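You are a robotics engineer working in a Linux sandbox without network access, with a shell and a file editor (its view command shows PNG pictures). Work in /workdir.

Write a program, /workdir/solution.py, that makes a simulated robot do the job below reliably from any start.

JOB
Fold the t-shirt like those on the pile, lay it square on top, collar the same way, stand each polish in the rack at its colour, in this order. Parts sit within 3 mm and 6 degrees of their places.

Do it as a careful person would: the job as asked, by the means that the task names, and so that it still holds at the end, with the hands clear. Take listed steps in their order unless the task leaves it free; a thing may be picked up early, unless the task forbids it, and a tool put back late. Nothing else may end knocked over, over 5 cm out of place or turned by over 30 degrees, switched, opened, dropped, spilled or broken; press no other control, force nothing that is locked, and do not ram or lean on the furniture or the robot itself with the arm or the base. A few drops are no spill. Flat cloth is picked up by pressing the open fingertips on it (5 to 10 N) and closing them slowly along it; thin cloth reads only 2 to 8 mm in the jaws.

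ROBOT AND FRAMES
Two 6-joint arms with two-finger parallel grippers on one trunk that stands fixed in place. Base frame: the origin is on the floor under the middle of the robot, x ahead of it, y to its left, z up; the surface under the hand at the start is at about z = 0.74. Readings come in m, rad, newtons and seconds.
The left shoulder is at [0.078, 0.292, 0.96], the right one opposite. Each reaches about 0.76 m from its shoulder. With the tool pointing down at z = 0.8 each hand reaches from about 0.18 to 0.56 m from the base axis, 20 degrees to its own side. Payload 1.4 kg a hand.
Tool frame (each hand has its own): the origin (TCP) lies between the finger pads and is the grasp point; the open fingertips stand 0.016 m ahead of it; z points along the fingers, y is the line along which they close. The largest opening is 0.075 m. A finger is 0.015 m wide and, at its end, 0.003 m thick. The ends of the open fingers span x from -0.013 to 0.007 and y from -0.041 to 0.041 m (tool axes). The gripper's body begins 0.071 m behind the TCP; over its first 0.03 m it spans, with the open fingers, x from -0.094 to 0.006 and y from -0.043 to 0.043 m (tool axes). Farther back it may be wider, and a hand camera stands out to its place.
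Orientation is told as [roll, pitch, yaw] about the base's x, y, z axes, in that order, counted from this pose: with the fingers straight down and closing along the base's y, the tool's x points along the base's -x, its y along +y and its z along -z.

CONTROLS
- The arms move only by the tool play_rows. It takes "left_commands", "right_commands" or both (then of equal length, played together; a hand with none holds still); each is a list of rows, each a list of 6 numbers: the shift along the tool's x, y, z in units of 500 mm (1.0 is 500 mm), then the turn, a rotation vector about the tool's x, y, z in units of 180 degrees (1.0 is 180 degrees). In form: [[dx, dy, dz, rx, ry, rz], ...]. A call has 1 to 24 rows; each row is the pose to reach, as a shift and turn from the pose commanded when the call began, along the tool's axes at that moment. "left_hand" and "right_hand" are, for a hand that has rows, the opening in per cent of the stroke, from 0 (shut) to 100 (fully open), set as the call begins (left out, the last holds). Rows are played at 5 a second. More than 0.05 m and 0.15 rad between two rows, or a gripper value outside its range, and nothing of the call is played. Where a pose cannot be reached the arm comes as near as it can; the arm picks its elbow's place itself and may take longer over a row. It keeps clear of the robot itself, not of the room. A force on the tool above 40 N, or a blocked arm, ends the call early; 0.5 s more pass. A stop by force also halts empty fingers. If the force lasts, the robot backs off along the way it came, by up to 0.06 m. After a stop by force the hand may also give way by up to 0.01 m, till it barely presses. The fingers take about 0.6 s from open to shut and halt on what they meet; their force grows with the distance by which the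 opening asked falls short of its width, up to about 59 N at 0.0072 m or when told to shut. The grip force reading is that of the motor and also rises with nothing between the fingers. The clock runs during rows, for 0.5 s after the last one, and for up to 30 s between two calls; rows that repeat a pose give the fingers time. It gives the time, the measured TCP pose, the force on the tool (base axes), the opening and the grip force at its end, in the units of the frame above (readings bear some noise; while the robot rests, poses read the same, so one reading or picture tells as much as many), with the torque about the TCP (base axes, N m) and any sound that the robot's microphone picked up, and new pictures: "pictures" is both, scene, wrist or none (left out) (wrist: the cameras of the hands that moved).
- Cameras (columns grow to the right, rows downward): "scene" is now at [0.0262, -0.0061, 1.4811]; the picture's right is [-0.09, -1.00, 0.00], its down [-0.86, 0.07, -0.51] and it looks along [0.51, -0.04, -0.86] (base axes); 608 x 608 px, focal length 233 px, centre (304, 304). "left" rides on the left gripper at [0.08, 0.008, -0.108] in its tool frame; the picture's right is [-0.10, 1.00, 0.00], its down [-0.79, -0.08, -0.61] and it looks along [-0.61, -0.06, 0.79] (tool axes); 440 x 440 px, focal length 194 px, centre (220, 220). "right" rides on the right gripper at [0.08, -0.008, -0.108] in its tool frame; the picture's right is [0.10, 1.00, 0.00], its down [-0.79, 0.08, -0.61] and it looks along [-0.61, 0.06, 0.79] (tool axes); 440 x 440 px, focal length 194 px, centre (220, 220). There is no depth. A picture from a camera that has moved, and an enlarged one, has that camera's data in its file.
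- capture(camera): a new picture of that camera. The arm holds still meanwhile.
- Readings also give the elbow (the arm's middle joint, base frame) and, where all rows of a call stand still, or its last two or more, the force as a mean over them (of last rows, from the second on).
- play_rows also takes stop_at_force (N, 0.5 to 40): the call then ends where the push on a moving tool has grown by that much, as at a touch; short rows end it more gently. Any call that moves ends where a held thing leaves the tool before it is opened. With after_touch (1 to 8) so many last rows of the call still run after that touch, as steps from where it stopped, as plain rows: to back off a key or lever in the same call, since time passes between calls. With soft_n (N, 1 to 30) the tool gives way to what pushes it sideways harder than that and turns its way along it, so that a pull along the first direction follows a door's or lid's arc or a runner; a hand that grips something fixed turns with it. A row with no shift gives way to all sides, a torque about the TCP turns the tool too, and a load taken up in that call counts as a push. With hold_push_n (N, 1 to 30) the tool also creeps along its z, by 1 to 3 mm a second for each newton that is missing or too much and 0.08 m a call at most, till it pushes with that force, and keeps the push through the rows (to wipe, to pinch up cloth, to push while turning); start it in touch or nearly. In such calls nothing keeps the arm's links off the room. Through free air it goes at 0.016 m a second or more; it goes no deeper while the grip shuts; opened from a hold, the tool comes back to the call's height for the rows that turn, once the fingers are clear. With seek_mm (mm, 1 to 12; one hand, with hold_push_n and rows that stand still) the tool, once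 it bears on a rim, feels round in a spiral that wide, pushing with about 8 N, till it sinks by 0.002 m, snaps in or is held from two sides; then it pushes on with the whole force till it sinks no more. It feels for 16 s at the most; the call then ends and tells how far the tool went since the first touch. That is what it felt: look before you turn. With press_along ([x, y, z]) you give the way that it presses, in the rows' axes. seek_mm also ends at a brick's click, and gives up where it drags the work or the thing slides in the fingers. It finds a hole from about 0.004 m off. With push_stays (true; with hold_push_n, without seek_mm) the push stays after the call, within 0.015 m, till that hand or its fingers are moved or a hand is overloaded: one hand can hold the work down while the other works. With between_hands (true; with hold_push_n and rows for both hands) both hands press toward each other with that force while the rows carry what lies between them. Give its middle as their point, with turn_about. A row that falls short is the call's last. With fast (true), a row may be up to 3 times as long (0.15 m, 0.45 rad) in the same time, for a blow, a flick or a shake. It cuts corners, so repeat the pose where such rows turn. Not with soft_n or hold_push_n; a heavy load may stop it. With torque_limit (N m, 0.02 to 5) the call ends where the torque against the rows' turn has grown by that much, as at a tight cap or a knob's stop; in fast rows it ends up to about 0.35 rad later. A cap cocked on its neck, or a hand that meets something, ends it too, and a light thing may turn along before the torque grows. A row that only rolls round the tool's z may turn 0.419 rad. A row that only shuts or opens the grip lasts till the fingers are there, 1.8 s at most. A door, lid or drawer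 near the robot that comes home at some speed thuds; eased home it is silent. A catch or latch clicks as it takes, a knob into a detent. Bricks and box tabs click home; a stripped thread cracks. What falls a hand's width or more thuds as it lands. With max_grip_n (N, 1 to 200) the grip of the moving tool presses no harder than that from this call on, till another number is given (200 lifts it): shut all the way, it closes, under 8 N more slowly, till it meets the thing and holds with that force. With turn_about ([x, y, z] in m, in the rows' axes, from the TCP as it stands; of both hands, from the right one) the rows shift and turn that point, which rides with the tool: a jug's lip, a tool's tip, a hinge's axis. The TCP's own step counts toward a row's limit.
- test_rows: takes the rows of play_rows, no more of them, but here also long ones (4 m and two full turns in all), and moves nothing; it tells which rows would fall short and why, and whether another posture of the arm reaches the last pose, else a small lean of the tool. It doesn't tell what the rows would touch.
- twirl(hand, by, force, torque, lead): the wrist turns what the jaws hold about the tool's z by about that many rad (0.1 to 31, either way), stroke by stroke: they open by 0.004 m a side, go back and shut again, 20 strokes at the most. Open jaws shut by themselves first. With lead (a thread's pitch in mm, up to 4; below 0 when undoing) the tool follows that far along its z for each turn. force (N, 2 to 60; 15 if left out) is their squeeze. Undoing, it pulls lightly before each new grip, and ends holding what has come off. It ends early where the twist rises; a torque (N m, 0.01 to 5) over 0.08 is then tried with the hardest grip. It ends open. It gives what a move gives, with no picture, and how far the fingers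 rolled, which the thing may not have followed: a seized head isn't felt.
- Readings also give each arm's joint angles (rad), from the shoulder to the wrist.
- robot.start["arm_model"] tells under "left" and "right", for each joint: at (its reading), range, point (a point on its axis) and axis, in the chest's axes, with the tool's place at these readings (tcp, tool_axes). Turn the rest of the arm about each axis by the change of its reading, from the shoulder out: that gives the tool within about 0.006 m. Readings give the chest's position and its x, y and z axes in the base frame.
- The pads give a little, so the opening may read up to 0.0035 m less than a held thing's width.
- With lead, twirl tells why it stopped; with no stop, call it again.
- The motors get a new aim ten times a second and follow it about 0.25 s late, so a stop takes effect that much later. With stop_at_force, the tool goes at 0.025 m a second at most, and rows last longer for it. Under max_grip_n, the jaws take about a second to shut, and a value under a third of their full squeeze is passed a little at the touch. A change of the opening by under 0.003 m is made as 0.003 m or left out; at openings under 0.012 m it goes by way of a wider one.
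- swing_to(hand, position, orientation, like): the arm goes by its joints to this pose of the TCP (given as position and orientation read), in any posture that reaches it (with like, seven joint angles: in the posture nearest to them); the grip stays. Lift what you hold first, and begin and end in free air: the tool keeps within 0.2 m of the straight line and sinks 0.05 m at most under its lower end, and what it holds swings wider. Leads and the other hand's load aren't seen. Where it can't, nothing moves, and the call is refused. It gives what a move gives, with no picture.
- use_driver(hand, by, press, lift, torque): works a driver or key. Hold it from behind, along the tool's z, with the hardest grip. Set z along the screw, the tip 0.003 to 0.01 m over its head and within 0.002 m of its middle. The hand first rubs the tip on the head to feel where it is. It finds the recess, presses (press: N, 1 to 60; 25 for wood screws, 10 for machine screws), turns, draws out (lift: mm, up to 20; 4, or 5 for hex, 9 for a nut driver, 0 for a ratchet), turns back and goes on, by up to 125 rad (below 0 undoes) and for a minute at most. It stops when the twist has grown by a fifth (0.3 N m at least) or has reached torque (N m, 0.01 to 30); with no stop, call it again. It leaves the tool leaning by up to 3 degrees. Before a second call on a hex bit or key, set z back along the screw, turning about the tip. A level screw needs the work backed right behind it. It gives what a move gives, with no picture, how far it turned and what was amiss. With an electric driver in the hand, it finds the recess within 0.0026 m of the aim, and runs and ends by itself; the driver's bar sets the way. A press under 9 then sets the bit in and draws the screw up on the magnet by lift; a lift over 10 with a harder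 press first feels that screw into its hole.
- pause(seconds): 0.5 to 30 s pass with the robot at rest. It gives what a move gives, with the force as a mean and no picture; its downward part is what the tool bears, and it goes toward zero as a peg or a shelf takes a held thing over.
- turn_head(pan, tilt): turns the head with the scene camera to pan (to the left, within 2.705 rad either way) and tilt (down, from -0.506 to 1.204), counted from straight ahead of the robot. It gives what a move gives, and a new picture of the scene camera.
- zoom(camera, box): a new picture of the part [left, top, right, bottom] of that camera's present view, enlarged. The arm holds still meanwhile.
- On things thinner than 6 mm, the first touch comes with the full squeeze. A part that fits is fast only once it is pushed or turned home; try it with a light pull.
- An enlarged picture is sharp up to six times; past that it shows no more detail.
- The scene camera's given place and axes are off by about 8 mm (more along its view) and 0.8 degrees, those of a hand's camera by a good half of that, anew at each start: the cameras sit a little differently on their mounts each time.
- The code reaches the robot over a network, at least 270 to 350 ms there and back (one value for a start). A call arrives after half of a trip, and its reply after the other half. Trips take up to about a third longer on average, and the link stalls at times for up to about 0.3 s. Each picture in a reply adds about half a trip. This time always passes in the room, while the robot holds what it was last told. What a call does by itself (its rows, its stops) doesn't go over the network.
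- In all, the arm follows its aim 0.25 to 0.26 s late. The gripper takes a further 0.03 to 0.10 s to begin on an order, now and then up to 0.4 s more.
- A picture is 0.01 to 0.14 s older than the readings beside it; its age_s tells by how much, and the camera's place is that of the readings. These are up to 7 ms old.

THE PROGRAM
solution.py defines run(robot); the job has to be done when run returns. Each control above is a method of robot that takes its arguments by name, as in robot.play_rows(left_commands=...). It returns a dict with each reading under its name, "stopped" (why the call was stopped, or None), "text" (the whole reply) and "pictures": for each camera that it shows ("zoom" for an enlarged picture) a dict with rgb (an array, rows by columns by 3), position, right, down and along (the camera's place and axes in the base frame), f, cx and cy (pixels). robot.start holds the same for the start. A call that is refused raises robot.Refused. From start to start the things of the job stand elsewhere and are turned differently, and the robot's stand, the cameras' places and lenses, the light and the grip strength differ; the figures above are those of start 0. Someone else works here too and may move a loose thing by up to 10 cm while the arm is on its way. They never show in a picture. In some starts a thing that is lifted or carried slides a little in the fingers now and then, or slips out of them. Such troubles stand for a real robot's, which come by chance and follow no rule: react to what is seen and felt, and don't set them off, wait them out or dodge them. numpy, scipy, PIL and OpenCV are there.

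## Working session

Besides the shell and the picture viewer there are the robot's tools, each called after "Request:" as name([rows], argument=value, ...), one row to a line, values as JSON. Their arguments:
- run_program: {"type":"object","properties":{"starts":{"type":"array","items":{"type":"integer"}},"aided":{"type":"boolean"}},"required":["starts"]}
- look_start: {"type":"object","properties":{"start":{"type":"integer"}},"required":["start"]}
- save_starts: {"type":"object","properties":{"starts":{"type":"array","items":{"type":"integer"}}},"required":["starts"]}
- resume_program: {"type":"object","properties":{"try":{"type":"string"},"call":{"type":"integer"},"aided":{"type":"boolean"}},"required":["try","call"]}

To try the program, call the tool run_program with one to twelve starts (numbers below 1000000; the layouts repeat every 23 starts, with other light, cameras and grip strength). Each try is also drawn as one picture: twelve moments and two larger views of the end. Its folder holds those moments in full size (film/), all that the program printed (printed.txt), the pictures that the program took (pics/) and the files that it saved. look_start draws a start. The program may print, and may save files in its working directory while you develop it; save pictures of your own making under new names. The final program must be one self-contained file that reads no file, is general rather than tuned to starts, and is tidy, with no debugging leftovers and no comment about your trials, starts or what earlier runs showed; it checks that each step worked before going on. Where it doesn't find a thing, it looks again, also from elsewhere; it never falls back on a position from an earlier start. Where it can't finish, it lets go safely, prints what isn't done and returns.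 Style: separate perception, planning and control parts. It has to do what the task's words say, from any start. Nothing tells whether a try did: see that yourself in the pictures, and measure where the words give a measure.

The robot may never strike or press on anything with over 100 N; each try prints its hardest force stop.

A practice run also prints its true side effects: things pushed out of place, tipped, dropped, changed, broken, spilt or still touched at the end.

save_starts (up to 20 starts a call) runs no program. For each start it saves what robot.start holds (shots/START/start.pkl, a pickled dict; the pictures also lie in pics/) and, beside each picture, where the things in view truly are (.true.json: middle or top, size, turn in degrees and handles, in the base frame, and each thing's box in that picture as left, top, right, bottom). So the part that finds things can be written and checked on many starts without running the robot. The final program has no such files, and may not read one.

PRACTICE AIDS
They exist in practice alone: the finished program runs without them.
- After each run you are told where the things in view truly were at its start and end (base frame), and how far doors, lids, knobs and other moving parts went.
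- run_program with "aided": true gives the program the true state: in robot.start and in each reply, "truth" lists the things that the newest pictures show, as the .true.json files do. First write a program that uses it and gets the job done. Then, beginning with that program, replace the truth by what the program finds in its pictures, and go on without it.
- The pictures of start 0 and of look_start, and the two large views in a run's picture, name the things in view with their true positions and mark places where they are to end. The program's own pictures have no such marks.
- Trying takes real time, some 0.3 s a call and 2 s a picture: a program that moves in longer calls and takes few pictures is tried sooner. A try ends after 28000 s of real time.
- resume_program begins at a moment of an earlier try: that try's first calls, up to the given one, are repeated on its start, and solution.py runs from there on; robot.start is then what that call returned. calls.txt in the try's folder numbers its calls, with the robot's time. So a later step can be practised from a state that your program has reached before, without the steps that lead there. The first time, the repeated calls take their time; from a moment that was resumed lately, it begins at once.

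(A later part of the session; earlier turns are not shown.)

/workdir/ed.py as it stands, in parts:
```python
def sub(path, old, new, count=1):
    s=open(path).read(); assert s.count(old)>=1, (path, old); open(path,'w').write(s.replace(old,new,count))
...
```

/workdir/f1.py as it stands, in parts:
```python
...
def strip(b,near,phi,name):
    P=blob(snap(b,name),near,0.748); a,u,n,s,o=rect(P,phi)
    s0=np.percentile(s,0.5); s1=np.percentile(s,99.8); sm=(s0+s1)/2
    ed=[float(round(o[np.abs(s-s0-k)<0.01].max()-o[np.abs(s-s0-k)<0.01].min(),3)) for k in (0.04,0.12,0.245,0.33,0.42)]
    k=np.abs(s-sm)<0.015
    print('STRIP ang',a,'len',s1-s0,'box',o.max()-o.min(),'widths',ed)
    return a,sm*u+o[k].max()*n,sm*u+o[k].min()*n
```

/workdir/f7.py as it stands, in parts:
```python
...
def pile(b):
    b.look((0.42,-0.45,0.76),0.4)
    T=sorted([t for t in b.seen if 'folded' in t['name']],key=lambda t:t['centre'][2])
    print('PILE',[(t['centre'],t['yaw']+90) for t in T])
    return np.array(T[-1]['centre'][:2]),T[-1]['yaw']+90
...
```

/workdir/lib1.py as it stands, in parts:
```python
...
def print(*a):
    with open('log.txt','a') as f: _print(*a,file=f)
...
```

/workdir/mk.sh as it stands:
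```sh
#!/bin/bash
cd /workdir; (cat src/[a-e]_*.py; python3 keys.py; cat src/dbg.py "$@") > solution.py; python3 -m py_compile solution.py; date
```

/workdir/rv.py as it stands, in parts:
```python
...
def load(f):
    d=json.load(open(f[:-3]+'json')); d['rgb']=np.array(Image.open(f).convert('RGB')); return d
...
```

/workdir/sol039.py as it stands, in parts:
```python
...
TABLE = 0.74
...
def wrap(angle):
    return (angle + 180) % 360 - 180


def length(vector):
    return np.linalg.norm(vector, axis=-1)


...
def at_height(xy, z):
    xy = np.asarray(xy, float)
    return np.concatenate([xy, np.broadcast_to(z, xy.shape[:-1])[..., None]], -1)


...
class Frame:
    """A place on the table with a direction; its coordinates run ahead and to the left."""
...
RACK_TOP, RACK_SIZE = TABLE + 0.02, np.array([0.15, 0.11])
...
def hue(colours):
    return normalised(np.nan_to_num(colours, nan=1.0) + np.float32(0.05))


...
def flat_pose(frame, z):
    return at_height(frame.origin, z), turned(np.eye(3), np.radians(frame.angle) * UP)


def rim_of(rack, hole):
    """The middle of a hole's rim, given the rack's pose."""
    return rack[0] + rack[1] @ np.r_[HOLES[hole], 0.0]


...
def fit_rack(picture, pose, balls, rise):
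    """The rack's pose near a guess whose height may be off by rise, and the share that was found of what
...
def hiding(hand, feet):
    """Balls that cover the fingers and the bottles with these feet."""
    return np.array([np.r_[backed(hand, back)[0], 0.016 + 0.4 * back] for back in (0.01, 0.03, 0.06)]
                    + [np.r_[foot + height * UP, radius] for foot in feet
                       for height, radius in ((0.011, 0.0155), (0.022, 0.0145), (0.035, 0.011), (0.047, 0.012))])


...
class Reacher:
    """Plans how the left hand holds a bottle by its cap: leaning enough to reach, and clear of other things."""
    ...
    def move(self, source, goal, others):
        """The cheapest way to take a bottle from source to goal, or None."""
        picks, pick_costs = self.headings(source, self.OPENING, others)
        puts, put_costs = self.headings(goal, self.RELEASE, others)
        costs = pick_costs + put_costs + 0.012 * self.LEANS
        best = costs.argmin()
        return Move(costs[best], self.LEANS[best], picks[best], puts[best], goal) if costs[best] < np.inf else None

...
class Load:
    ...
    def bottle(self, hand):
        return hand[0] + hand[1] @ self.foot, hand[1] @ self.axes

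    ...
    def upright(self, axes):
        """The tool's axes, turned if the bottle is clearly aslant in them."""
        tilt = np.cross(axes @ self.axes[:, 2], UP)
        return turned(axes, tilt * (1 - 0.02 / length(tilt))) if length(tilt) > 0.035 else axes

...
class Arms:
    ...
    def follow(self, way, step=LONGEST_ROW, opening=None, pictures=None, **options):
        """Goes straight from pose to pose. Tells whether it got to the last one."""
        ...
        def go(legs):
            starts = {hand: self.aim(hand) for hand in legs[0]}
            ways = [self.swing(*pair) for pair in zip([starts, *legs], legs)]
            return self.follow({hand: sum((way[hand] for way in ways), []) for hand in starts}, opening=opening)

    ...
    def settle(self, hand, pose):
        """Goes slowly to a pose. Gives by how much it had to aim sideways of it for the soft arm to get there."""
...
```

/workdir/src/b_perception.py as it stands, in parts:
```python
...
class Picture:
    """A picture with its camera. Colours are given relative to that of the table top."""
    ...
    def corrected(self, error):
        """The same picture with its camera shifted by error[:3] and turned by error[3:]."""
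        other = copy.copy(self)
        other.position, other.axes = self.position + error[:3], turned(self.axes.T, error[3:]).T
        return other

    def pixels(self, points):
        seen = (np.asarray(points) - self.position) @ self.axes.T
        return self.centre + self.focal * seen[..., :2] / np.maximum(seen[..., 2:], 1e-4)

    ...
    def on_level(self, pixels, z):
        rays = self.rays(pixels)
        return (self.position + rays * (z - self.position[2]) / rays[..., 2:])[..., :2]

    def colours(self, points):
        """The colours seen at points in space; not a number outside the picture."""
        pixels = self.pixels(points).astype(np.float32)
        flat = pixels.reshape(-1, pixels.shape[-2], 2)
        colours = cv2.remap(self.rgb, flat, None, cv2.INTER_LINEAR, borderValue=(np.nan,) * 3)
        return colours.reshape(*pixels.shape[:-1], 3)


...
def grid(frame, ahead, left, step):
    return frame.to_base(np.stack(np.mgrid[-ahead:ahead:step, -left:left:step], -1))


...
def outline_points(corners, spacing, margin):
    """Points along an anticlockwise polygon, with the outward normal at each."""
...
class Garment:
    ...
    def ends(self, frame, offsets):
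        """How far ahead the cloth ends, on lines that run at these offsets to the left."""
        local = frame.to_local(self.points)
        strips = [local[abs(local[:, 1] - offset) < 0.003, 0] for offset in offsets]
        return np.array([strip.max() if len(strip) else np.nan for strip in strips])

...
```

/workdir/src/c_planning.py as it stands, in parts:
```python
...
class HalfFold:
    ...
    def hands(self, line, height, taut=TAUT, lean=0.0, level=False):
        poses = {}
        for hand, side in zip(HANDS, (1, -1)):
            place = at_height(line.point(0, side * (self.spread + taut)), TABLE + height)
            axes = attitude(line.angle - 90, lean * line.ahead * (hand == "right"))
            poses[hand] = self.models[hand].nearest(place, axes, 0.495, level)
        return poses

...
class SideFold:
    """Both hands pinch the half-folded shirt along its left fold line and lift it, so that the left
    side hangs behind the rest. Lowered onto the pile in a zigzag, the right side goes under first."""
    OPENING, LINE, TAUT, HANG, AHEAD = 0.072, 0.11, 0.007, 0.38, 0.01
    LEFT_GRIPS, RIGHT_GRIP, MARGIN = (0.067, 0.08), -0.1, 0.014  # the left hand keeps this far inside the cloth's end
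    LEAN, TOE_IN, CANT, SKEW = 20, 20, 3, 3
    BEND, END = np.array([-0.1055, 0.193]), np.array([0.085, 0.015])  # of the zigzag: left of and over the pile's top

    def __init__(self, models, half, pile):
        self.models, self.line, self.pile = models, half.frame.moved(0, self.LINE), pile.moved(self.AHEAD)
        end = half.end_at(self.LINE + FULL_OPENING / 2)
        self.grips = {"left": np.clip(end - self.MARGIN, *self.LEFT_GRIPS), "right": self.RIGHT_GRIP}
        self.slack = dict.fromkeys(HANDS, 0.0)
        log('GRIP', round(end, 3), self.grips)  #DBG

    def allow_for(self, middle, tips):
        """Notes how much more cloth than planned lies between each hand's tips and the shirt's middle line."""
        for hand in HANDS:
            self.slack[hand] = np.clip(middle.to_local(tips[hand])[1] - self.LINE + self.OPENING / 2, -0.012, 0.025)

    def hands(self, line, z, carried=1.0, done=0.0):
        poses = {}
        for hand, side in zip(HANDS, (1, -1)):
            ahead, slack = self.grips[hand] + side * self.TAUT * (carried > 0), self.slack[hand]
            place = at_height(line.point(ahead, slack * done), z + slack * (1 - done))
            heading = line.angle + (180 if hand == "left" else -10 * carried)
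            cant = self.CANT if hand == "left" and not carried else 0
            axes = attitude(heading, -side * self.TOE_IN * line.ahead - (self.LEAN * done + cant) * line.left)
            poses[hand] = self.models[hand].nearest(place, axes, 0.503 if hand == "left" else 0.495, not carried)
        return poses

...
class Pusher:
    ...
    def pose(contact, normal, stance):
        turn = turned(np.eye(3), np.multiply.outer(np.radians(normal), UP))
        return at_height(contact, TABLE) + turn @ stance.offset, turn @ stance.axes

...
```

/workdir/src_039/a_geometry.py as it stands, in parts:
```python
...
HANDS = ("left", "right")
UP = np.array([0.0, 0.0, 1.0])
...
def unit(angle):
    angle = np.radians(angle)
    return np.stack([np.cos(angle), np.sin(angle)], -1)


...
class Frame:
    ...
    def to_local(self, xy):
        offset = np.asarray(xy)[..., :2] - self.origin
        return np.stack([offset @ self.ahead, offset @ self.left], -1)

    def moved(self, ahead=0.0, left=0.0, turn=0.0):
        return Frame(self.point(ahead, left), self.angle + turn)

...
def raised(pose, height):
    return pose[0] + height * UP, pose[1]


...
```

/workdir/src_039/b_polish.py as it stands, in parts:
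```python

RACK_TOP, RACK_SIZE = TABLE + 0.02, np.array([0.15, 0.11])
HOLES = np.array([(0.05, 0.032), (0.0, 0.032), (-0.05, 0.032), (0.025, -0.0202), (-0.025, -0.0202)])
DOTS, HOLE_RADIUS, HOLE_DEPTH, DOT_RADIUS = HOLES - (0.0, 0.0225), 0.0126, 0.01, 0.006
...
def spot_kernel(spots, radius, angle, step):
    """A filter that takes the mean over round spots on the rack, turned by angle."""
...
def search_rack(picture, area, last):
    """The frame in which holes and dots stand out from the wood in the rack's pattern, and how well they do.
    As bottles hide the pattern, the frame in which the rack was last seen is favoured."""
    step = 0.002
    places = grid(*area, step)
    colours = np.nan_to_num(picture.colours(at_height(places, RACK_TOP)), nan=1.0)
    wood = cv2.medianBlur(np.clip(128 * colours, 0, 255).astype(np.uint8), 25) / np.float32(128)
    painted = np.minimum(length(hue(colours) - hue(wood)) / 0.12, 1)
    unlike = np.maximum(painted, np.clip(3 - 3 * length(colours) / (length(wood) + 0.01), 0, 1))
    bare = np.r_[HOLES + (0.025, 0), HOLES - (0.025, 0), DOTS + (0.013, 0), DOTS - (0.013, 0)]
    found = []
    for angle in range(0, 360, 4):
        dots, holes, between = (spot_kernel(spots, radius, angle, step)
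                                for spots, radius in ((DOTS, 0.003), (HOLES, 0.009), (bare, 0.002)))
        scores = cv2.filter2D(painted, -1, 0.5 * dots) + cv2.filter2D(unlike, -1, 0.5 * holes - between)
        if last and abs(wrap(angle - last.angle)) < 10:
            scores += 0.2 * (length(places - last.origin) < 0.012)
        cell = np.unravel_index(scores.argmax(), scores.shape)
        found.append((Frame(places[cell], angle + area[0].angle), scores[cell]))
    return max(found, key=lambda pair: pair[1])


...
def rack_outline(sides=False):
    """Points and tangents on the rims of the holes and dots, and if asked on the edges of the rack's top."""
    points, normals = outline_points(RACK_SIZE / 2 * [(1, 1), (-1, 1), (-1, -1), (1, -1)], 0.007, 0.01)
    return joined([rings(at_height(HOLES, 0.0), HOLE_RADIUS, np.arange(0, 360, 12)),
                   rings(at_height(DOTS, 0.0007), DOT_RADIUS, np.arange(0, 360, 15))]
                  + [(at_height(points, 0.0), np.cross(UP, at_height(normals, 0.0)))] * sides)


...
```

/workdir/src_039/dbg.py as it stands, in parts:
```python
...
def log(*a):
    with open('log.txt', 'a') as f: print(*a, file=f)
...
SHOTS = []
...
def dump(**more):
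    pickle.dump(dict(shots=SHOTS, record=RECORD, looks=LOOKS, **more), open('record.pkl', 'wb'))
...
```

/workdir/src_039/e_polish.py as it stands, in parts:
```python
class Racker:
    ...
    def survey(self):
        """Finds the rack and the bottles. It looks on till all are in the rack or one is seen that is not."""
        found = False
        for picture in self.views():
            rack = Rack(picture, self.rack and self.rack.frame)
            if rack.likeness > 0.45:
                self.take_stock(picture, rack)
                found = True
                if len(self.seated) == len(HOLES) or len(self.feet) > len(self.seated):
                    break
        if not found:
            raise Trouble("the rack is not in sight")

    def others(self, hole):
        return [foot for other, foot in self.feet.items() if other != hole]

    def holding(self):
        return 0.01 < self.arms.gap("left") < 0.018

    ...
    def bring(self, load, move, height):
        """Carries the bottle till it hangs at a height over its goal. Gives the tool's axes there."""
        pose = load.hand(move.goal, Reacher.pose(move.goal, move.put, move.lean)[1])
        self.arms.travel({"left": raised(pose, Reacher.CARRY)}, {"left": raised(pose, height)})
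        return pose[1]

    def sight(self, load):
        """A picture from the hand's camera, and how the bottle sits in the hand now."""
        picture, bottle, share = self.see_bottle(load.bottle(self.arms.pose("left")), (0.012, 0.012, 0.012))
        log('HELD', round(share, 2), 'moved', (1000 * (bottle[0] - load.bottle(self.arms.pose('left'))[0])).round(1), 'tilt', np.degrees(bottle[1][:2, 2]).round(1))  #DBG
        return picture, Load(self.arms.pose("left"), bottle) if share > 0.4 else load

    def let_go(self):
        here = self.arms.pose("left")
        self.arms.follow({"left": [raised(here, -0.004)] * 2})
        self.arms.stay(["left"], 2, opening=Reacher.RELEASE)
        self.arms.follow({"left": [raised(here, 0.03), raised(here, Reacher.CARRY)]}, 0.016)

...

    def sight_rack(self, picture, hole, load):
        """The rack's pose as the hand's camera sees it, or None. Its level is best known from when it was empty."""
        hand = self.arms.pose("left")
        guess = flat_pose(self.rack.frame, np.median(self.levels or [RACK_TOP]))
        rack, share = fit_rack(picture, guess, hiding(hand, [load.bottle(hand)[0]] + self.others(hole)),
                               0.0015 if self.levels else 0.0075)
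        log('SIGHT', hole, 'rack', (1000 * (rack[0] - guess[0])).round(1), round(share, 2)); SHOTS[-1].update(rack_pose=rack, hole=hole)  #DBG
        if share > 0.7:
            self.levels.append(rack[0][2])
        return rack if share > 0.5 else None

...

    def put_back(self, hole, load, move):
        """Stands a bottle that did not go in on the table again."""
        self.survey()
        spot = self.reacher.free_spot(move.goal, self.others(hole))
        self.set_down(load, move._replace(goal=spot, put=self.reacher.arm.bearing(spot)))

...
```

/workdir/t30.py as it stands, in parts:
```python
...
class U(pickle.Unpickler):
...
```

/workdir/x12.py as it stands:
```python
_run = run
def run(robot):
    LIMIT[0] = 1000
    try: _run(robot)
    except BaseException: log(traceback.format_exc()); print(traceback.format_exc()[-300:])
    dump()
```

```bash
cd /workdir && cat > t63.py <<'E'
import glob,re,numpy as np
ok=[]
for d in sorted(glob.glob('runs/03[4-8]_*')+glob.glob('runs/043_*')):
    cur=[];prev=False
    for l in open(d+'/log.txt'):
        if l.startswith('SIGHT'): cur=[l.strip()]
        elif l.startswith('STAGE'): cur.append(l.strip()[6:])
        elif l.startswith('TRY'):
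            bad='RIM' in l
            if bad or prev: print(d[5:],l.strip()[4:],' | '.join(cur))
            else: ok.append(cur)
            prev=bad
print(len(ok),'with harder',sum(len(c)==4 for c in ok))
f=lambda s:np.array(re.findall(r'-?\d+\.?\d*',s.split('[')[1]),float)
A=np.array([np.r_[f(c[1]),f(c[-1])] for c in ok if len(c)==3]); print(A.mean(0).round(1),A.std(0).round(1),A.min(0),A.max(0))
for c in ok:
    if len(c)==4: print(' | '.join(c))
E
python3 t63.py
```

```text
034_start18 RIM SIGHT 1 rack [-1.9 -0.5  0.8] 0.79 | 10 [ 0.8  0.1 -5. ] | 5 [ 1.9  0.6 -5.2]
034_start18 IN SIGHT 1 rack [-2.7  0.9  1.4] 0.85 | 10 [ 0.3  0.3 -5.2] | 5 [ 1.7  0.6 -6.5]
036_start3002 RIM SIGHT 4 rack [ 0.5 -1.3 -0.1] 0.83 | 10 [ 1.1  0.6 -3.6] | 7 [ 3.8 -0.2 -3. ] | 5 [ 4.2 -1.1 -6. ]
036_start3002 IN SIGHT 4 rack [-2.3 -0.4  0.3] 0.81 | 10 [ 1.3  1.2 -5.5] | 5 [ 2.1 -0.3 -6.2]
036_start3004 RIM SIGHT 2 rack [-2.9 -1.6  3.4] 0.72 | 10 [ 1.3  0.5 -1.8] | 7 [ 8.8  0.9 -2.5] | 5 [ 8.6  1.4 -3.9]
036_start3004 IN SIGHT 2 rack [-2.   0.5  1.8] 0.59 | 10 [ 0.4  0.9 -5.6] | 5 [ 2.8 -0.6 -8.5]
036_start3006 RIM SIGHT 3 rack [-6.6  1.2  0.6] 0.85 | 10 [ 1.8  0.3 -4.2] | 5 [ 3.   0.1 -5.7]
036_start3006 IN SIGHT 3 rack [-8.   1.9  0.9] 0.86 | 10 [ 1.2 -0.1 -2.9] | 7 [ 4.9 -0.1 -4.5] | 5 [ 5.3 -0.7 -6. ]
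036_start3009 RIM SIGHT 2 rack [-1.   2.9  1.3] 0.67 | 10 [ 0.3  1.1 -5.4] | 5 [ 1.6 -0.4 -5.9]
036_start3009 IN SIGHT 2 rack [-2.3  1.4  1.7] 0.66 | 10 [-0.   0.7 -6.5] | 5 [ 0.4 -0.5 -6.3]
037_start3013 RIM SIGHT 4 rack [5.2 0.5 0.3] 0.75 | 10 [0.8 0.5 0.4] | 7 [ 4.8  0.7 -6.6] | 5 [ 4.   0.6 -5.7]
037_start3013 RIM SIGHT 4 rack [ 4.5 -1.4  0.5] 0.73 | 10 [ 4.1 -0.3 -6.9] | 5 [ 3.4 -0.2 -5.5]
037_start3013 IN SIGHT 4 rack [ 3.3 -1.2  0.4] 0.72 | 10 [ 3.7 -2.  -3.1] | 7 [ 6.6 -2.2 -4.9] | 5 [ 4.2 -3.  -6.1]
037_start3016 RIM SIGHT 0 rack [ 0.5 -3.9 -4.1] 0.87 | 10 [ 0.7 -0.5 -0.6] | 7 [ 2.7 -0.1 -1.1]
037_start3016 RIM SIGHT 0 rack [ 0.4 -4.4 -0.5] 0.88 | 10 [ 0.8 -0.4  0.5] | 7 [3.2 1.  0.2]
037_start3016 IN SIGHT 0 rack [ 0.5 -4.2 -0.1] 0.89 | 10 [ 1.   1.4 -3.6] | 7 [ 6.3  2.1 -7.6] | 5 [  7.   -1.8 -11.6]
037_start3018 RIM SIGHT 4 rack [-2.7  0.  -4.1] 0.96 | 10 [-1.5  1.1  0.8] | 7 [0.4 0.8 0.3]
037_start3018 IN SIGHT 4 rack [-6.8  0.2  0.1] 0.93 | 10 [ 2.3  1.3 -8.1] | 5 [  7.7   2.1 -11.3]
037_start3021 RIM SIGHT 0 rack [-2.1  2.8  2.7] 0.55 | 10 [-0.9  0.9 -1.9] | 7 [ 5.9  2.  -1. ]
037_start3021 RIM SIGHT 0 rack [-3.   3.8  3.3] 0.52 | 10 [ 3.4 -0.4 -2.8] | 7 [ 9.7  1.2 -3. ] | 5 [11.1 -0.7 -4.6]
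037_start3021 RIM SIGHT 0 rack [-1.1  3.4  1.6] 0.57 | 10 [ 3.  -0.1 -0.5] | 7 [ 9.9 -0.8 -1. ]
037_start3021 RIM SIGHT 0 rack [-2.4  3.4  2.5] 0.54 | 10 [ 3.7  1.8 -1.7] | 7 [10.  -1.1 -1.9]
037_start3021 IN SIGHT 0 rack [-1.4  1.8  1.9] 0.59 | 10 [-0.3 -0.6 -5. ] | 5 [ 1.1 -1.2 -6.2]
038_start3024 RIM SIGHT 4 rack [-1.  -2.   0.1] 0.93 | 10 [ 1.3 -0.8 -4.9] | 5 [ 2.2 -0.5 -5.3]
038_start3024 IN SIGHT 4 rack [-1.7 -1.1  1.1] 0.85 | 10 [ 1.5  0.3 -3.5] | 7 [ 3.9 -0.4 -4.7] | 5 [ 4.3 -0.6 -7.8]
038_start3025 RIM SIGHT 4 rack [-3.6  3.6 -0.3] 0.8 | 10 [ 0.7  0.3 -4.7] | 5 [ 2.1 -1.  -5.2]
038_start3025 IN SIGHT 4 rack [-4.4  4.3 -0.2] 0.77 | 10 [ 0.8  0.8 -5.5] | 5 [ 1.8 -1.1 -6.4]
038_start3027 RIM SIGHT 2 rack [-2.2 -3.9  2.4] 0.72 | 10 [ 3.6 -0.1 -1.9] | 7 [ 8.7 -0.9 -2.4] | 5 [ 8.8 -0.5 -3.6]
038_start3027 IN SIGHT 2 rack [-1.5 -3.6  1.2] 0.74 | 10 [ 0.1  0.3 -5.1] | 5 [ 2.2 -0.8 -8. ]
043_start4016 RIM SIGHT 2 rack [-2.7 -4.4  2.3] 0.75 | 10 [ 1.3 -0.6 -1.5] | 7 [ 7.8  1.5 -1.8]
043_start4016 RIM SIGHT 2 rack [-2.8 -3.9  1.7] 0.72 | 10 [ 3.1 -1.1 -1.7] | 7 [ 7.5 -1.  -1.5]
043_start4016 RIM SIGHT 2 rack [-2.8 -4.6  1.4] 0.68 | 10 [ 4.  -2.9 -1.9] | 7 [ 9.5 -1.  -2.4] | 5 [ 6.9 -3.3 -3. ]
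043_start4016 RIM SIGHT 2 rack [-2.5 -2.   1.7] 0.66 | 10 [ 0.5 -1.  -1.4] | 7 [ 8.  -3.  -1.4]
043_start4018 RIM SIGHT 3 rack [-0.3  1.8 -0.3] 0.86 | 10 [ 0.1 -0.4 -4.1] | 5 [ 2.  -0.6 -5.7]
043_start4018 IN SIGHT 3 rack [-1.   1.9  0.1] 0.86 | 10 [ 0.9 -0.1 -3.9] | 7 [ 5.1 -0.1 -5.2] | 5 [ 6.9 -0.4 -6.5]
285 with harder 29
[ 1.6  0.5 -6.5  4.3  0.3 -8.8] [1.  0.9 1.2 1.5 0.8 1.5] [ -0.5  -1.5  -9.9   0.8  -2.2 -21. ] [ 6.6  3.  -4.  13.8  2.6 -6.1]
SIGHT 3 rack [ 0.7  3.1 -0.5] 0.83 | 10 [ 0.5  1.5 -3.8] | 7 [ 4.8  0.2 -4.9] | 5 [ 6.  -0.1 -7.1]
SIGHT 3 rack [-4.9  2.8  0.2] 0.73 | 10 [ 2.1  0.2 -3.9] | 7 [ 6.3 -0.1 -4.2] | 5 [ 7.  -0.4 -7.3]
SIGHT 4 rack [-4.9  3.1 -0.2] 0.88 | 10 [ 2.   0.2 -3.2] | 7 [ 4.9  0.5 -3.6] | 5 [ 5.2  0.1 -6.2]
SIGHT 4 rack [-14.9   5.4   1. ] 0.92 | 10 [-0.7  0.5 -0.5] | 7 [ 4.8  0.4 -8.8] | 5 [  7.1  -1.4 -10.1]
SIGHT 3 rack [5.  8.1 0.6] 0.92 | 10 [-0.3  0.8 -0.2] | 7 [ 4.4  0.9 -8.8] | 5 [  5.1   0.8 -11.1]
SIGHT 2 rack [-4.6 -0.8  0.5] 0.86 | 10 [ 2.5  0.5 -3.1] | 7 [ 6.2 -0.7 -6.4] | 5 [ 5.5 -2.5 -9.4]
SIGHT 1 rack [-2.   4.1 -0.4] 0.88 | 10 [ 0.4  1.  -0.8] | 7 [ 3.6  1.1 -5.8] | 5 [ 5.7  0.5 -9.1]
SIGHT 4 rack [-1.2 -2.9  0.5] 0.88 | 10 [-2.3  0.8 -0.7] | 7 [ 4.8 -0.3 -8.9] | 5 [ 6.7 -1.7 -9.6]
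SIGHT 4 rack [-7.1  1.  -0.6] 0.77 | 10 [ 1.4  0.  -3.2] | 7 [ 4.3  0.4 -4.1] | 5 [ 4.3  0.  -6.8]
SIGHT 3 rack [-3.   0.7 -1.9] 0.88 | 10 [-1.7 -0.1  0.6] | 7 [ 4.5  0.2 -6.4] | 5 [ 6.3 -0.1 -8.6]
SIGHT 4 rack [-2.7  1.1  0.3] 0.81 | 10 [ 0.9  1.4 -1.1] | 7 [ 4.1  0.5 -6. ] | 5 [ 5.7  1.1 -9. ]
SIGHT 1 rack [-1.   2.8  1.7] 0.82 | 10 [-0.6  1.6 -3.1] | 7 [ 3.5  1.7 -7.2] | 5 [ 5.4  0.9 -8.2]
SIGHT 0 rack [-2.   7.2 -0.3] 0.77 | 10 [ 0.1 -1.   0.4] | 7 [ 8.3  2.2 -9.1] | 5 [ 7.2  1.3 -9.9]
SIGHT 3 rack [ 6.  -0.1  0.4] 0.9 | 10 [-1.1 -0.1 -0.2] | 7 [ 5.7  1.3 -8.6] | 5 [ 14.5   0.7 -19.8]
SIGHT 0 rack [-3.5 -1.  -0. ] 0.86 | 10 [ 1.6  0.3 -0.5] | 7 [ 5.1 -0.5 -7.3] | 5 [ 6.7 -0.4 -9.1]
SIGHT 0 rack [-4.5  2.7  0.8] 0.76 | 10 [ 1.5  2.3 -3.5] | 7 [ 4.8  2.9 -8.7] | 5 [ 5.3  2.6 -9.8]
SIGHT 3 rack [-2.8  0.9  0.3] 0.76 | 10 [ 1.2  0.3 -3.6] | 7 [ 4.3 -0.6 -4.3] | 5 [ 4.8 -0.5 -6.3]
SIGHT 3 rack [ 5.3  2.1 -1.4] 0.88 | 10 [-0.9  0.   0.2] | 7 [ 3.4  0.8 -6.9] | 5 [ 5.7  0.5 -9.4]
SIGHT 4 rack [ 5.9  2.6 -0.9] 0.79 | 10 [-1.3  1.3  0.6] | 7 [ 1.9  1.6 -5.2] | 5 [ 3.8  0.4 -8.8]
SIGHT 3 rack [-2.  -5.4  1.2] 0.87 | 10 [ 1.3  1.5 -3. ] | 7 [ 5.   0.5 -6.8] | 5 [ 6.4  0.7 -9.2]
SIGHT 4 rack [-1.6 -5.1 -0. ] 0.88 | 10 [ 1.9  2.  -2. ] | 7 [ 4.3  1.6 -5.1] | 5 [ 5.3  0.3 -9.2]
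SIGHT 2 rack [2.3 4.2 0.4] 0.88 | 10 [ 2.7  0.8 -3.1] | 7 [ 7.2 -0.3 -7.4] | 5 [ 7.5  0.1 -9.6]
SIGHT 2 rack [3.3 2.7 0. ] 0.84 | 10 [ 0.5  1.  -0.2] | 7 [ 5.2  2.2 -7.4] | 5 [  5.8   0.7 -10.1]
SIGHT 0 rack [-1.1  4.4 -0. ] 0.87 | 10 [ 2.4  0.4 -0.8] | 7 [ 7.6  1.7 -9.1] | 5 [  7.2   1.8 -10.8]
SIGHT 4 rack [ 1.1  3.8 -0.2] 0.86 | 10 [ 1.   1.2 -3.5] | 7 [ 4.6  2.  -3.5] | 5 [ 5.   0.3 -6.8]
SIGHT 4 rack [-0.2  2.6 -0.3] 0.89 | 10 [ 0.4  0.  -3.9] | 7 [ 3.4  0.8 -3. ] | 5 [ 5.4  0.3 -6.4]
SIGHT 2 rack [ 1.6  2.4 -0.2] 0.81 | 10 [-1.2  0.1  0.3] | 7 [ 6.2  2.3 -8.2] | 5 [ 6.9  1.3 -9.7]
SIGHT 4 rack [-2.2  7.5  0.2] 0.84 | 10 [ 0.1  1.4 -3.3] | 7 [ 3.9  1.3 -7.4] | 5 [ 6.6  1.5 -9.5]
SIGHT 2 rack [-9.1  1.7  1.8] 0.81 | 10 [ 2.7  0.8 -2.1] | 7 [ 7.  -0.8 -5.7] | 5 [  5.7  -2.9 -10.1]
```

```bash
cd /workdir && cat > t64.py <<'E'
import sys,glob,os,re,numpy as np,importlib,pickle
from t30 import U
S=importlib.import_module('sol039')
out=[]
for d in sorted(glob.glob('runs/03[6-8]_*')+glob.glob('runs/043_*')):
    r=U(open(d+'/record.pkl','rb')).load()
    sv=[re.match(r'SURVEY F\(([-\d.]+),([-\d.]+),([-\d.]+)\) (\S+) (set\(\)|\{.*?\})',l).groups() for l in open(d+'/log.txt') if l.startswith('SURVEY')]
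    L=[]
    for l in r['looks']:
        if l[0]!='looks': continue
        p=S.Picture(l[1],l[2]).corrected(l[3])
        if p.on_level(np.array(p.rgb.shape[:2])/2.,0.74)[1]>0.1: L.append(l[1:4])
    if len(L)!=len(sv): print(d,len(L),len(sv))
    for l,s in zip(L,sv): out.append((d,l,np.array(s[:3],float),float(s[3]),s[4].count('(')-(s[4]=='set()')))
pickle.dump(out,open('surveys.pkl','wb')); print(len(out))
from PIL import Image
ims=[]
for d,l,f,like,n in [o for o in out if o[4]>=4][::4][:24]:
    p=S.Picture(l[0],l[1]).corrected(l[2]); g=S.grid(S.Frame(f,f[2]),0.125,0.125,0.001)
    c=np.nan_to_num(p.colours(S.at_height(g,0.76)),nan=1.); 
    ims.append(np.clip(c*150,0,255).astype(np.uint8))
    inn=c[75:175,85:165].reshape(-1,3); print(d[5:],np.median(inn,0).round(2),np.percentile(S.length(S.hue(inn)-S.hue(np.ones(3))),[10,50]).round(3),np.percentile(S.length(S.hue(c[:30])-S.hue(np.ones(3))),[50,90]).round(3))
Image.fromarray(np.vstack([np.hstack(ims[i:i+6]) for i in range(0,24,6)])).save('m.png')
E
python3 t64.py
```

```text
runs/043_start4016 9 13
437
036_start3000 [0.81 0.72 0.61] [0.071 0.117] [0.004 0.008]
036_start3002 [0.81 0.72 0.61] [0.074 0.118] [0.006 0.009]
036_start3004 [0.81 0.71 0.64] [0.072 0.114] [0.005 0.012]
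036_start3006 [0.83 0.74 0.62] [0.072 0.115] [0.008 0.013]
036_start3008 [0.79 0.69 0.62] [0.067 0.113] [0.005 0.011]
036_start3010 [0.77 0.68 0.62] [0.067 0.113] [0.002 0.005]
037_start3012 [0.76 0.67 0.6 ] [0.073 0.117] [0.006 0.013]
037_start3014 [0.81 0.71 0.62] [0.076 0.118] [0.005 0.008]
037_start3016 [0.84 0.75 0.65] [0.069 0.112] [0.004 0.008]
037_start3018 [0.76 0.66 0.61] [0.068 0.116] [0.004 0.009]
037_start3020 [0.8  0.71 0.61] [0.077 0.116] [0.004 0.006]
037_start3021 [0.75 0.66 0.57] [0.067 0.114] [0.005 0.009]
037_start3022 [0.8  0.7  0.61] [0.074 0.113] [0.007 0.012]
038_start3024 [0.78 0.68 0.59] [0.076 0.12 ] [0.008 0.016]
038_start3026 [0.76 0.68 0.59] [0.068 0.115] [0.004 0.008]
038_start3028 [0.8  0.72 0.64] [0.069 0.114] [0.005 0.009]
038_start3030 [0.75 0.68 0.62] [0.064 0.106] [0.004 0.008]
038_start3032 [0.78 0.68 0.63] [0.073 0.121] [0.005 0.011]
038_start3034 [0.71 0.63 0.57] [0.071 0.112] [0.007 0.012]
043_start4014 [0.76 0.68 0.61] [0.06  0.103] [0.006 0.01 ]
043_start4016 [0.77 0.68 0.62] [0.065 0.112] [0.005 0.012]
043_start4018 [0.77 0.69 0.6 ] [0.066 0.113] [0.01  0.014]
043_start4020 [0.75 0.65 0.61] [0.069 0.107] [0.005 0.011]
043_start4022 [0.8  0.7  0.63] [0.072 0.121] [0.003 0.007]
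```

View /workdir/m.png

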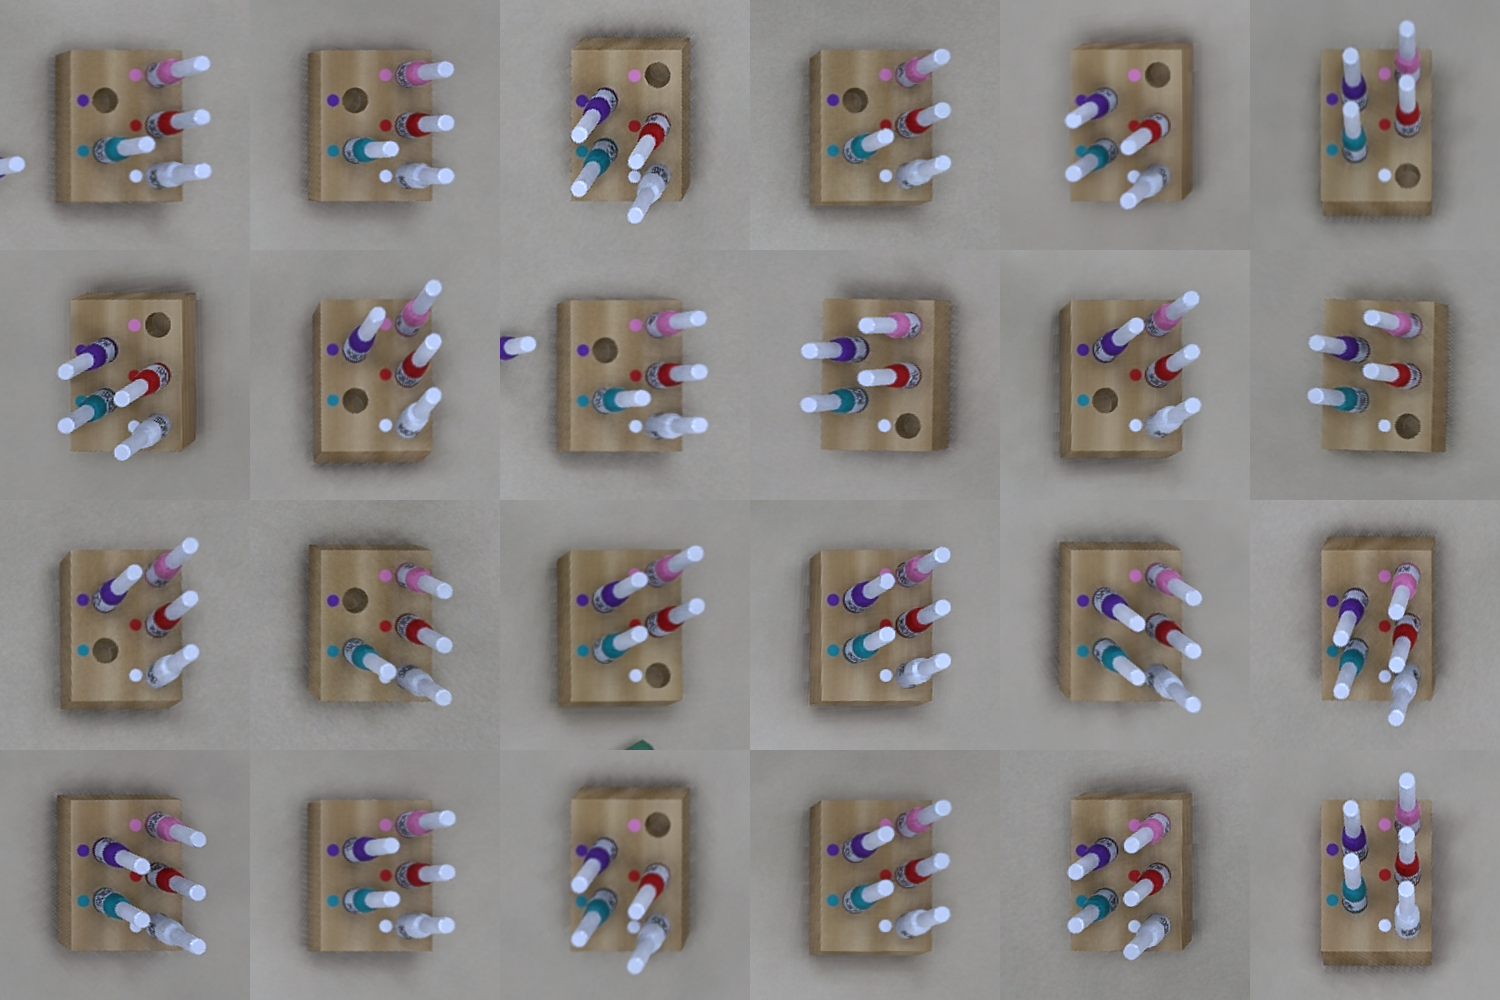

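```bash
cd /workdir && cat ed.py && cat > e7.py <<'E'
from ed import *
sub('src/b_polish.py','''    """The frame in which holes and dots stand out from the wood in the rack's pattern, and how well they do.
    As bottles hide the pattern, the frame in which the rack was last seen is favoured."""''','''    """The frame that covers no bare table and in which holes and dots stand out from the wood in the rack's
    pattern, and how well they do. As bottles hide the pattern, the frame where the rack was last seen is favoured."""''')
sub('src/b_polish.py','''    bare = np.r_[HOLES + (0.025, 0), HOLES - (0.025, 0), DOTS + (0.013, 0), DOTS - (0.013, 0)]
    found = []
    for angle in range(0, 360, 4):
        dots, holes, between = (spot_kernel(spots, radius, angle, step)
                                for spots, radius in ((DOTS, 0.003), (HOLES, 0.009), (bare, 0.002)))
        scores = cv2.filter2D(painted, -1, 0.5 * dots) + cv2.filter2D(unlike, -1, 0.5 * holes - between)
''','''    table = np.float32(length(hue(colours) - hue(np.ones(3))) < 0.03)
    bare = np.r_[HOLES + (0.025, 0), HOLES - (0.025, 0), DOTS + (0.013, 0), DOTS - (0.013, 0)]
    border, _ = outline_points((RACK_SIZE / 2 - 0.006) * CORNERS, 0.005, 0.0)
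    found = []
    for angle in range(0, 360, 4):
        dots, holes, between, edge = (spot_kernel(spots, radius, angle, step) for spots, radius in
                                      ((DOTS, 0.003), (HOLES, 0.009), (bare, 0.002), (border, 0.002)))
        scores = (cv2.filter2D(painted, -1, 0.5 * dots) + cv2.filter2D(unlike, -1, 0.5 * holes - between)
                  - cv2.filter2D(table, -1, edge))
''')
sub('src/b_polish.py','outline_points(RACK_SIZE / 2 * [(1, 1), (-1, 1), (-1, -1), (1, -1)], 0.007, 0.01)','outline_points(RACK_SIZE / 2 * CORNERS, 0.007, 0.01)')
sub('src/b_polish.py','RACK_TOP, RACK_SIZE = TABLE + 0.02, np.array([0.15, 0.11])','RACK_TOP, RACK_SIZE, CORNERS = TABLE + 0.02, np.array([0.15, 0.11]), [(1, 1), (-1, 1), (-1, -1), (1, -1)]')
E
python3 e7.py; grep -n -A14 "^def outline_points" src/*.py; ./mk.sh x12.py; cat > t65.py <<'E'
import sys,numpy as np,importlib,pickle,cv2
from multiprocessing import Pool
cv2.setNumThreads(1)
S=importlib.import_module('solution'); O=importlib.import_module('sol039')
D=pickle.load(open('surveys.pkl','rb'))
def one(o):
    d,l,f,like,n=o; p=S.Picture(l[0],l[1]).corrected(l[2]); r=[n]
    for M in (O,S):
        fr,lk=M.search_rack(p,M.POLISH_AREA,None); r+=[S.length(fr.origin-f[:2])<0.008 and abs(S.wrap(fr.angle-f[2]))<8,lk]
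    return r
if __name__=='__main__':
    D=[o for i,o in enumerate(D) if o[4]>=3 or i%4==0]
    with Pool(2) as P: A=np.array(P.map(one,D),float)
    for n in range(6):
        a=A[A[:,0]==n]; print(n,len(a),'old ok',a[:,1].mean().round(2),a[:,2].min().round(2),'new ok',a[:,3].mean().round(2),a[:,4].min().round(2))
    for o,a in zip(D,A):
        if not a[3]: print(o[0],a,o[2])
E
time python3 t65.py
```

```text
def sub(path, old, new, count=1):
    s=open(path).read(); assert s.count(old)>=1, (path, old); open(path,'w').write(s.replace(old,new,count))
def between(path, a, b, new):
    s=open(path).read(); i=s.index(a); j=s.index(b,i); open(path,'w').write(s[:i]+new+s[j:])
src/b_perception.py:69:def outline_points(corners, spacing, margin):
src/b_perception.py-70-    """Points along an anticlockwise polygon, with the outward normal at each."""
src/b_perception.py-71-    points, normals = [], []
src/b_perception.py-72-    for first, second in zip(corners, np.roll(corners, -1, 0)):
src/b_perception.py-73-        side = Frame(first, bearing(second - first))
src/b_perception.py-74-        places = side.point(np.arange(margin, length(second - first) - margin, spacing))
src/b_perception.py-75-        points.append(places)
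src/b_perception.py-76-        normals.append(np.tile(-side.left, (len(places), 1)))
src/b_perception.py-77-    return np.concatenate(points), np.concatenate(normals)
src/b_perception.py-78-
src/b_perception.py-79-
src/b_perception.py-80-def find_edges(picture, points, normals, z, measure, reach, least):
src/b_perception.py-81-    """Searches along each normal for the steepest rise of measure; gives pixels and which were found."""
src/b_perception.py-82-    offsets = np.arange(-reach, reach, 0.0005)
src/b_perception.py-83-    lines = at_height(points[:, None] + offsets[:, None] * normals[:, None], z)
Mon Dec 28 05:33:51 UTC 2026
0 54 old ok 1.0 0.75 new ok 1.0 0.74
1 8 old ok 1.0 0.71 new ok 1.0 0.7
2 15 old ok 1.0 0.64 new ok 1.0 0.63
3 48 old ok 1.0 0.57 new ok 1.0 0.56
4 53 old ok 0.91 0.47 new ok 1.0 0.47
5 46 old ok 0.93 0.41 new ok 0.91 0.4
runs/037_start3015 [5.     1.     0.7446 0.     0.6043] [  0.6267   0.3005 121.5   ]
runs/037_start3018 [5.     1.     0.6727 0.     0.5513] [  0.7009   0.3192 110.9   ]
runs/037_start3021 [5.     1.     0.71   0.     0.6418] [  0.6308   0.2741 124.    ]
runs/043_start4030 [5.     1.     0.682  0.     0.5246] [  0.7057   0.319  113.4   ]
real	4m9.011s
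user	8m5.428s
sys	0m0.831s
```

```bash
cd /workdir && for d in 037_start3015 037_start3018 037_start3021 043_start4030; do grep SURVEY runs/$d/log.txt | cut -c1-45 | tail -3; echo; done
```

```text
SURVEY F(0.6164,0.2958,121.2) 0.8781928 {np.i
SURVEY F(0.6176,0.2968,122.4) 0.8557355 {np.i
SURVEY F(0.6267,0.3005,121.5) 0.8912434 {np.i

SURVEY F(0.6935,0.3131,110.8) 0.7940588 {np.i
SURVEY F(0.6933,0.3142,111.7) 0.75747114 {np.
SURVEY F(0.7009,0.3192,110.9) 0.8711989 {np.i

SURVEY F(0.6217,0.2706,123.9) 0.8590563 {np.i
SURVEY F(0.6221,0.2705,123.9) 0.86742157 {np.
SURVEY F(0.6308,0.2741,124.0) 0.86224127 {np.

SURVEY F(0.6978,0.3131,112.7) 0.82321423 {np.
SURVEY F(0.6968,0.3147,113.9) 0.774221 {np.in
SURVEY F(0.7057,0.3190,113.4) 0.8651404 {np.i
```

```bash
cd /workdir && cat > e8.py <<'E'
from ed import *
between('src/e_polish.py','    def sight_rack(','    def put_back(','''    def sight_hole(self, picture, hole, load):
        """The middle of a hole's rim as the hand's camera sees it, or None.
        The rack's level is best known from the first sightings, when no bottles hid it."""
        hand = self.arms.pose("left")
        guess = flat_pose(self.rack.frame, np.mean(self.levels[:3] or [RACK_TOP]))
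        rack, share = fit_rack(picture, guess, hiding(hand, [load.bottle(hand)[0]] + self.others(hole)),
                               0.0015 if self.levels else 0.0075)
        log('SIGHT', hole, 'rack', (1000 * (rack[0] - guess[0])).round(1), round(share, 2)); SHOTS[-1].update(rack_pose=rack, hole=hole)  #DBG
        if share < 0.5:
            return None
        rim = rim_of(rack, hole)
        if share > 0.7:
            self.levels.append(rim[2])
        level = np.mean(self.levels[:3] or [rim[2]])
        log('LEVEL', round(1000 * (level - rim[2]), 1))  #DBG
        return at_height(picture.on_level(picture.pixels(rim), level), level)

    def work_in(self, load, aim, axes, direction):
        """One try at the hole. Gives how far past and how far below the aim the bottle's foot ends."""
        def foot_after(poses):
            self.arms.follow({"left": [(place + off / 2, turn) for place, turn in poses]})
            foot = load.bottle(self.arms.pose("left"))[0] - aim
            log('STAGE', len(poses), (1000 * np.r_[Frame((0, 0), direction).to_local(foot), foot[2]]).round(1))  #DBG
            return foot[:2] @ unit(direction), -foot[2]

        scoop = load.scoop(self.reacher.arm, aim, axes, direction)
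        off = self.arms.settle("left", scoop.above)
        past, depth = foot_after(scoop.gentle)
        if depth < 0.004:
            past, depth = foot_after(scoop.harder)
        return foot_after(scoop.righting) if depth > 0.002 else (past, depth)

    def insert(self, hole, load, move):
        """Works the bottle into its hole and lets go. If its foot slides on over the rack's top, the next try is
        aimed shorter. If it does not go in at all, it is lifted clear and kept hold of."""
        axes, onward = self.bring(load, move, 0.032), 0.0
        for direction in move.put + 180 + np.array([0, 0, 40, -40, 0]):
            if not self.holding():
                break
            picture, load = self.sight(load)
            rim, axes = self.sight_hole(picture, hole, load), load.upright(axes)
            if rim is None:
                break
            past, depth = self.work_in(load, rim + at_height(onward * unit(direction), 0.0), axes, direction)
            if self.holding() and depth > (0.0048 if past < 0.005 else 0.006):
                log('TRY IN')  #DBG
                self.let_go()
                self.seated.add(hole)
                return
            log('TRY RIM')  #DBG
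            onward = np.clip(onward + 0.005 - past, -0.004, 0.002)
            out = [raised(self.arms.pose("left"), 0.014), load.hand(rim + 0.022 * UP, axes)]
            self.arms.follow({"left": out}, 0.008)
        self.arms.follow({"left": [load.hand(move.goal + Reacher.CARRY * UP, axes)]}, 0.02)

''')
sub('src/e_polish.py','''        """Finds the rack and the bottles. It looks on till all are in the rack or one is seen that is not."""''','''        """Finds the rack and the bottles. It looks on till all are in the rack, or one is seen or held that is not."""''')
sub('src/e_polish.py','''len(self.feet) > len(self.seated):''','''len(self.feet) + self.holding() > len(self.seated):''')
sub('src/c_planning.py','''    LEAN, TOE_IN, CANT, SKEW = 20, 20, 3, 3
''','''    LEAN, TOE_IN, CANT, SKEW, TAPER = 20, 20, 3, 3, -2
    GRIP_TO_MIDDLE, YIELD = 0.078, 0.6  # the cloth planned between them, and the share of any more that is let out
''')
sub('src/c_planning.py','''        self.models, self.line, self.pile = models, half.frame.moved(0, self.LINE), pile.moved(self.AHEAD)
''','''        self.models, self.pile = models, pile.moved(self.AHEAD)
        self.line = half.frame.moved(self.RIGHT_GRIP, self.LINE, self.TAPER).moved(-self.RIGHT_GRIP)
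''')
between('src/c_planning.py','    def allow_for(','    def hands(self, line, z','''    def allow_for(self, middle, tips):
        """Allows for more or less cloth than planned between each hand's tips and the shirt's middle line."""
        for hand in HANDS:
            more = middle.to_local(tips[hand])[1] - self.GRIP_TO_MIDDLE
            self.slack[hand] = np.clip(self.YIELD * more, -0.008, 0.014)

''')
E
python3 e8.py; grep -n -A8 "def moved" src/a_geometry.py; grep -n -A8 "def on_level" src/*.py; cat fake.py | head -60; cat x12.py
```

```text
94:    def moved(self, ahead=0.0, left=0.0, turn=0.0):
95-        return Frame(self.point(ahead, left), self.angle + turn)
96-
97-    def towards(self, other, share):
98-        return Frame(self.origin + share * (other.origin - self.origin),
99-                     self.angle + share * wrap(other.angle - self.angle))
100-
101-    def near(self, other, distance, angle):
102-        return length(self.origin - other.origin) <= distance and abs(wrap(self.angle - other.angle)) <= angle
src/b_perception.py:37:    def on_level(self, pixels, z):
src/b_perception.py-38-        rays = self.rays(pixels)
src/b_perception.py-39-        return (self.position + rays * (z - self.position[2]) / rays[..., 2:])[..., :2]
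src/b_perception.py-40-
src/b_perception.py-41-    def colours(self, points):
src/b_perception.py-42-        """The colours seen at points in space; not a number outside the picture."""
src/b_perception.py-43-        pixels = self.pixels(points).astype(np.float32)
src/b_perception.py-44-        flat = pixels.reshape(-1, pixels.shape[-2], 2)
src/b_perception.py-45-        colours = cv2.remap(self.rgb, flat, None, cv2.INTER_LINEAR, borderValue=(np.nan,) * 3)
"""kinematic dry run of solution.py: checks row limits and reach"""
import numpy as np, pickle, sys, os, traceback
from scipy.spatial.transform import Rotation as Rot
import lib1 as L, surv
class Fake:
    class Refused(Exception): pass
    def __init__(s,start):
        s.start=pickle.load(open(f'/workdir/shots/{start}/start.pkl','rb')); s.sv=surv.load()[start%23]
        s.p={h:(np.array(s.start[h+'_position']),L.rpy2R(s.start[h+'_orientation'])) for h in L.H}; s.t=0; s.gap={h:0.075 for h in L.H}
    def rep(s,**k):
        d={'clock':s.t,'stopped':None,'text':'clock','pictures':{h:s.start['pictures'][h] for h in L.H}}
        for h in L.H:
            p,R=s.p[h]; d[h+'_position']=p; d[h+'_orientation']=Rot.from_matrix(R@L.R0).as_euler('xyz'); d[h+'_ft_force']=[0,0,0]; d[h+'_wrist_torque']=[0,0,0]; d[h+'_finger_gap']=max(0.014 if h=='left' else 0.006,s.gap[h]); d[h+'_finger_force']=0
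        d.update(k); return d
    def pause(s,**k): return s.rep()
    def turn_head(s,**k): return s.rep(pictures=s.sv[0]['pictures'])
    def zoom(s,**k): return s.rep(pictures={'zoom':s.sv[3]['pictures']['zoom'] if k['camera']=='scene' and k['box'][2]<330 else s.sv[0]['pictures']['scene']})
    def play_rows(s,**k):
        for h in L.H:
            if h+'_commands' not in k: continue
            p0,Q=s.p[h]; prev=(p0,Q); n=len(k[h+'_commands']); assert 1<=n<=24
            if h+'_hand' in k: s.gap[h]=k[h+'_hand']*0.00075
            bad=[]
            for r in k[h+'_commands']:
                p=p0+Q@np.array(r[:3])*0.5; R=Q@Rot.from_rotvec(np.array(r[3:])*np.pi).as_matrix(); m=3 if k.get('fast') else 1
                assert np.linalg.norm(p-prev[0])<=0.05*m and Rot.from_matrix(R@prev[1].T).magnitude()<=0.15*m,'row too long'
                tp=p+L.TIP*R[:,2]; D,a,q1,q3,q4,q5,q6=j=L.joints(h,tp,R); cam=p+R@[0.08,0,-0.108]
                if D>0.512 or abs(q4)>1.5 or abs(q6)>2.04 or abs(q5)>1.5 or D<0.17 or cam[2]<0.765: bad.append((np.round(tp,3),np.round(j,2),round(cam[2],3)))
                prev=(p,R)
            if bad: print('  t',round(s.t,1),h,len(bad),bad[-1])
            s.p[h]=prev
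        s.t+=n*0.2+0.9; return s.rep()
if __name__=='__main__':
    os.chdir('/tmp'); sys.path.insert(0,'/workdir'); import solution as S
    S.calibrated=lambda h,v,t:(S.Arm(h),1.0)
    S.find_bottles0=S.find_bottles; S.fit_bottle=lambda p,pose,*a:(pose,0.9); S.fit_rack=lambda p,f,*a:(f,0.9); S.Folder.find_half=lambda s:(s.arms.park(*S.HANDS),setattr(s,'half',type('H',(),dict(frame=S.HALF_FOLD_PLACE,emblem=S.HALF_FOLD_PLACE.moved(-0.04),points=s.shirt.points,end_at=lambda l:0.07))))
    S.has_moved=lambda p,q:False; S.lies_neatly=lambda *a:True; S.Racker.clear_the_way=S.Racker.fill=lambda s:s.survey()
    S.Folder.find_pile=lambda s,e: (s.arms.look("right",S.view_of(s.arms.models["right"],e.origin,0.33,100)),e)[1]
    for st in map(int,sys.argv[1:]):
        open('log.txt','w'); f=Fake(st); print('start',st)
        try: S.run(f)
        except Exception: traceback.print_exc()
        print('  time',round(f.t))
_run = run
def run(robot):
    LIMIT[0] = 1000
    try: _run(robot)
    except BaseException: log(traceback.format_exc()); print(traceback.format_exc()[-300:])
    dump()
```

```bash
cd /workdir && ./mk.sh x12.py && python3 fake.py 2; rm -f log.txt /tmp/log.txt; awk 'length>120 && !/#DBG/ {print FILENAME": "FNR}' src/[a-e]_*.py
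```

```text
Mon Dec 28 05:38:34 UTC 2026
start 2
Done: getting ready.
Done: making room for the shirt.
Done: folding the shirt onto the pile.
Done: leaving the pile in its place.
Done: standing the polishes in the rack.
  time 294
```

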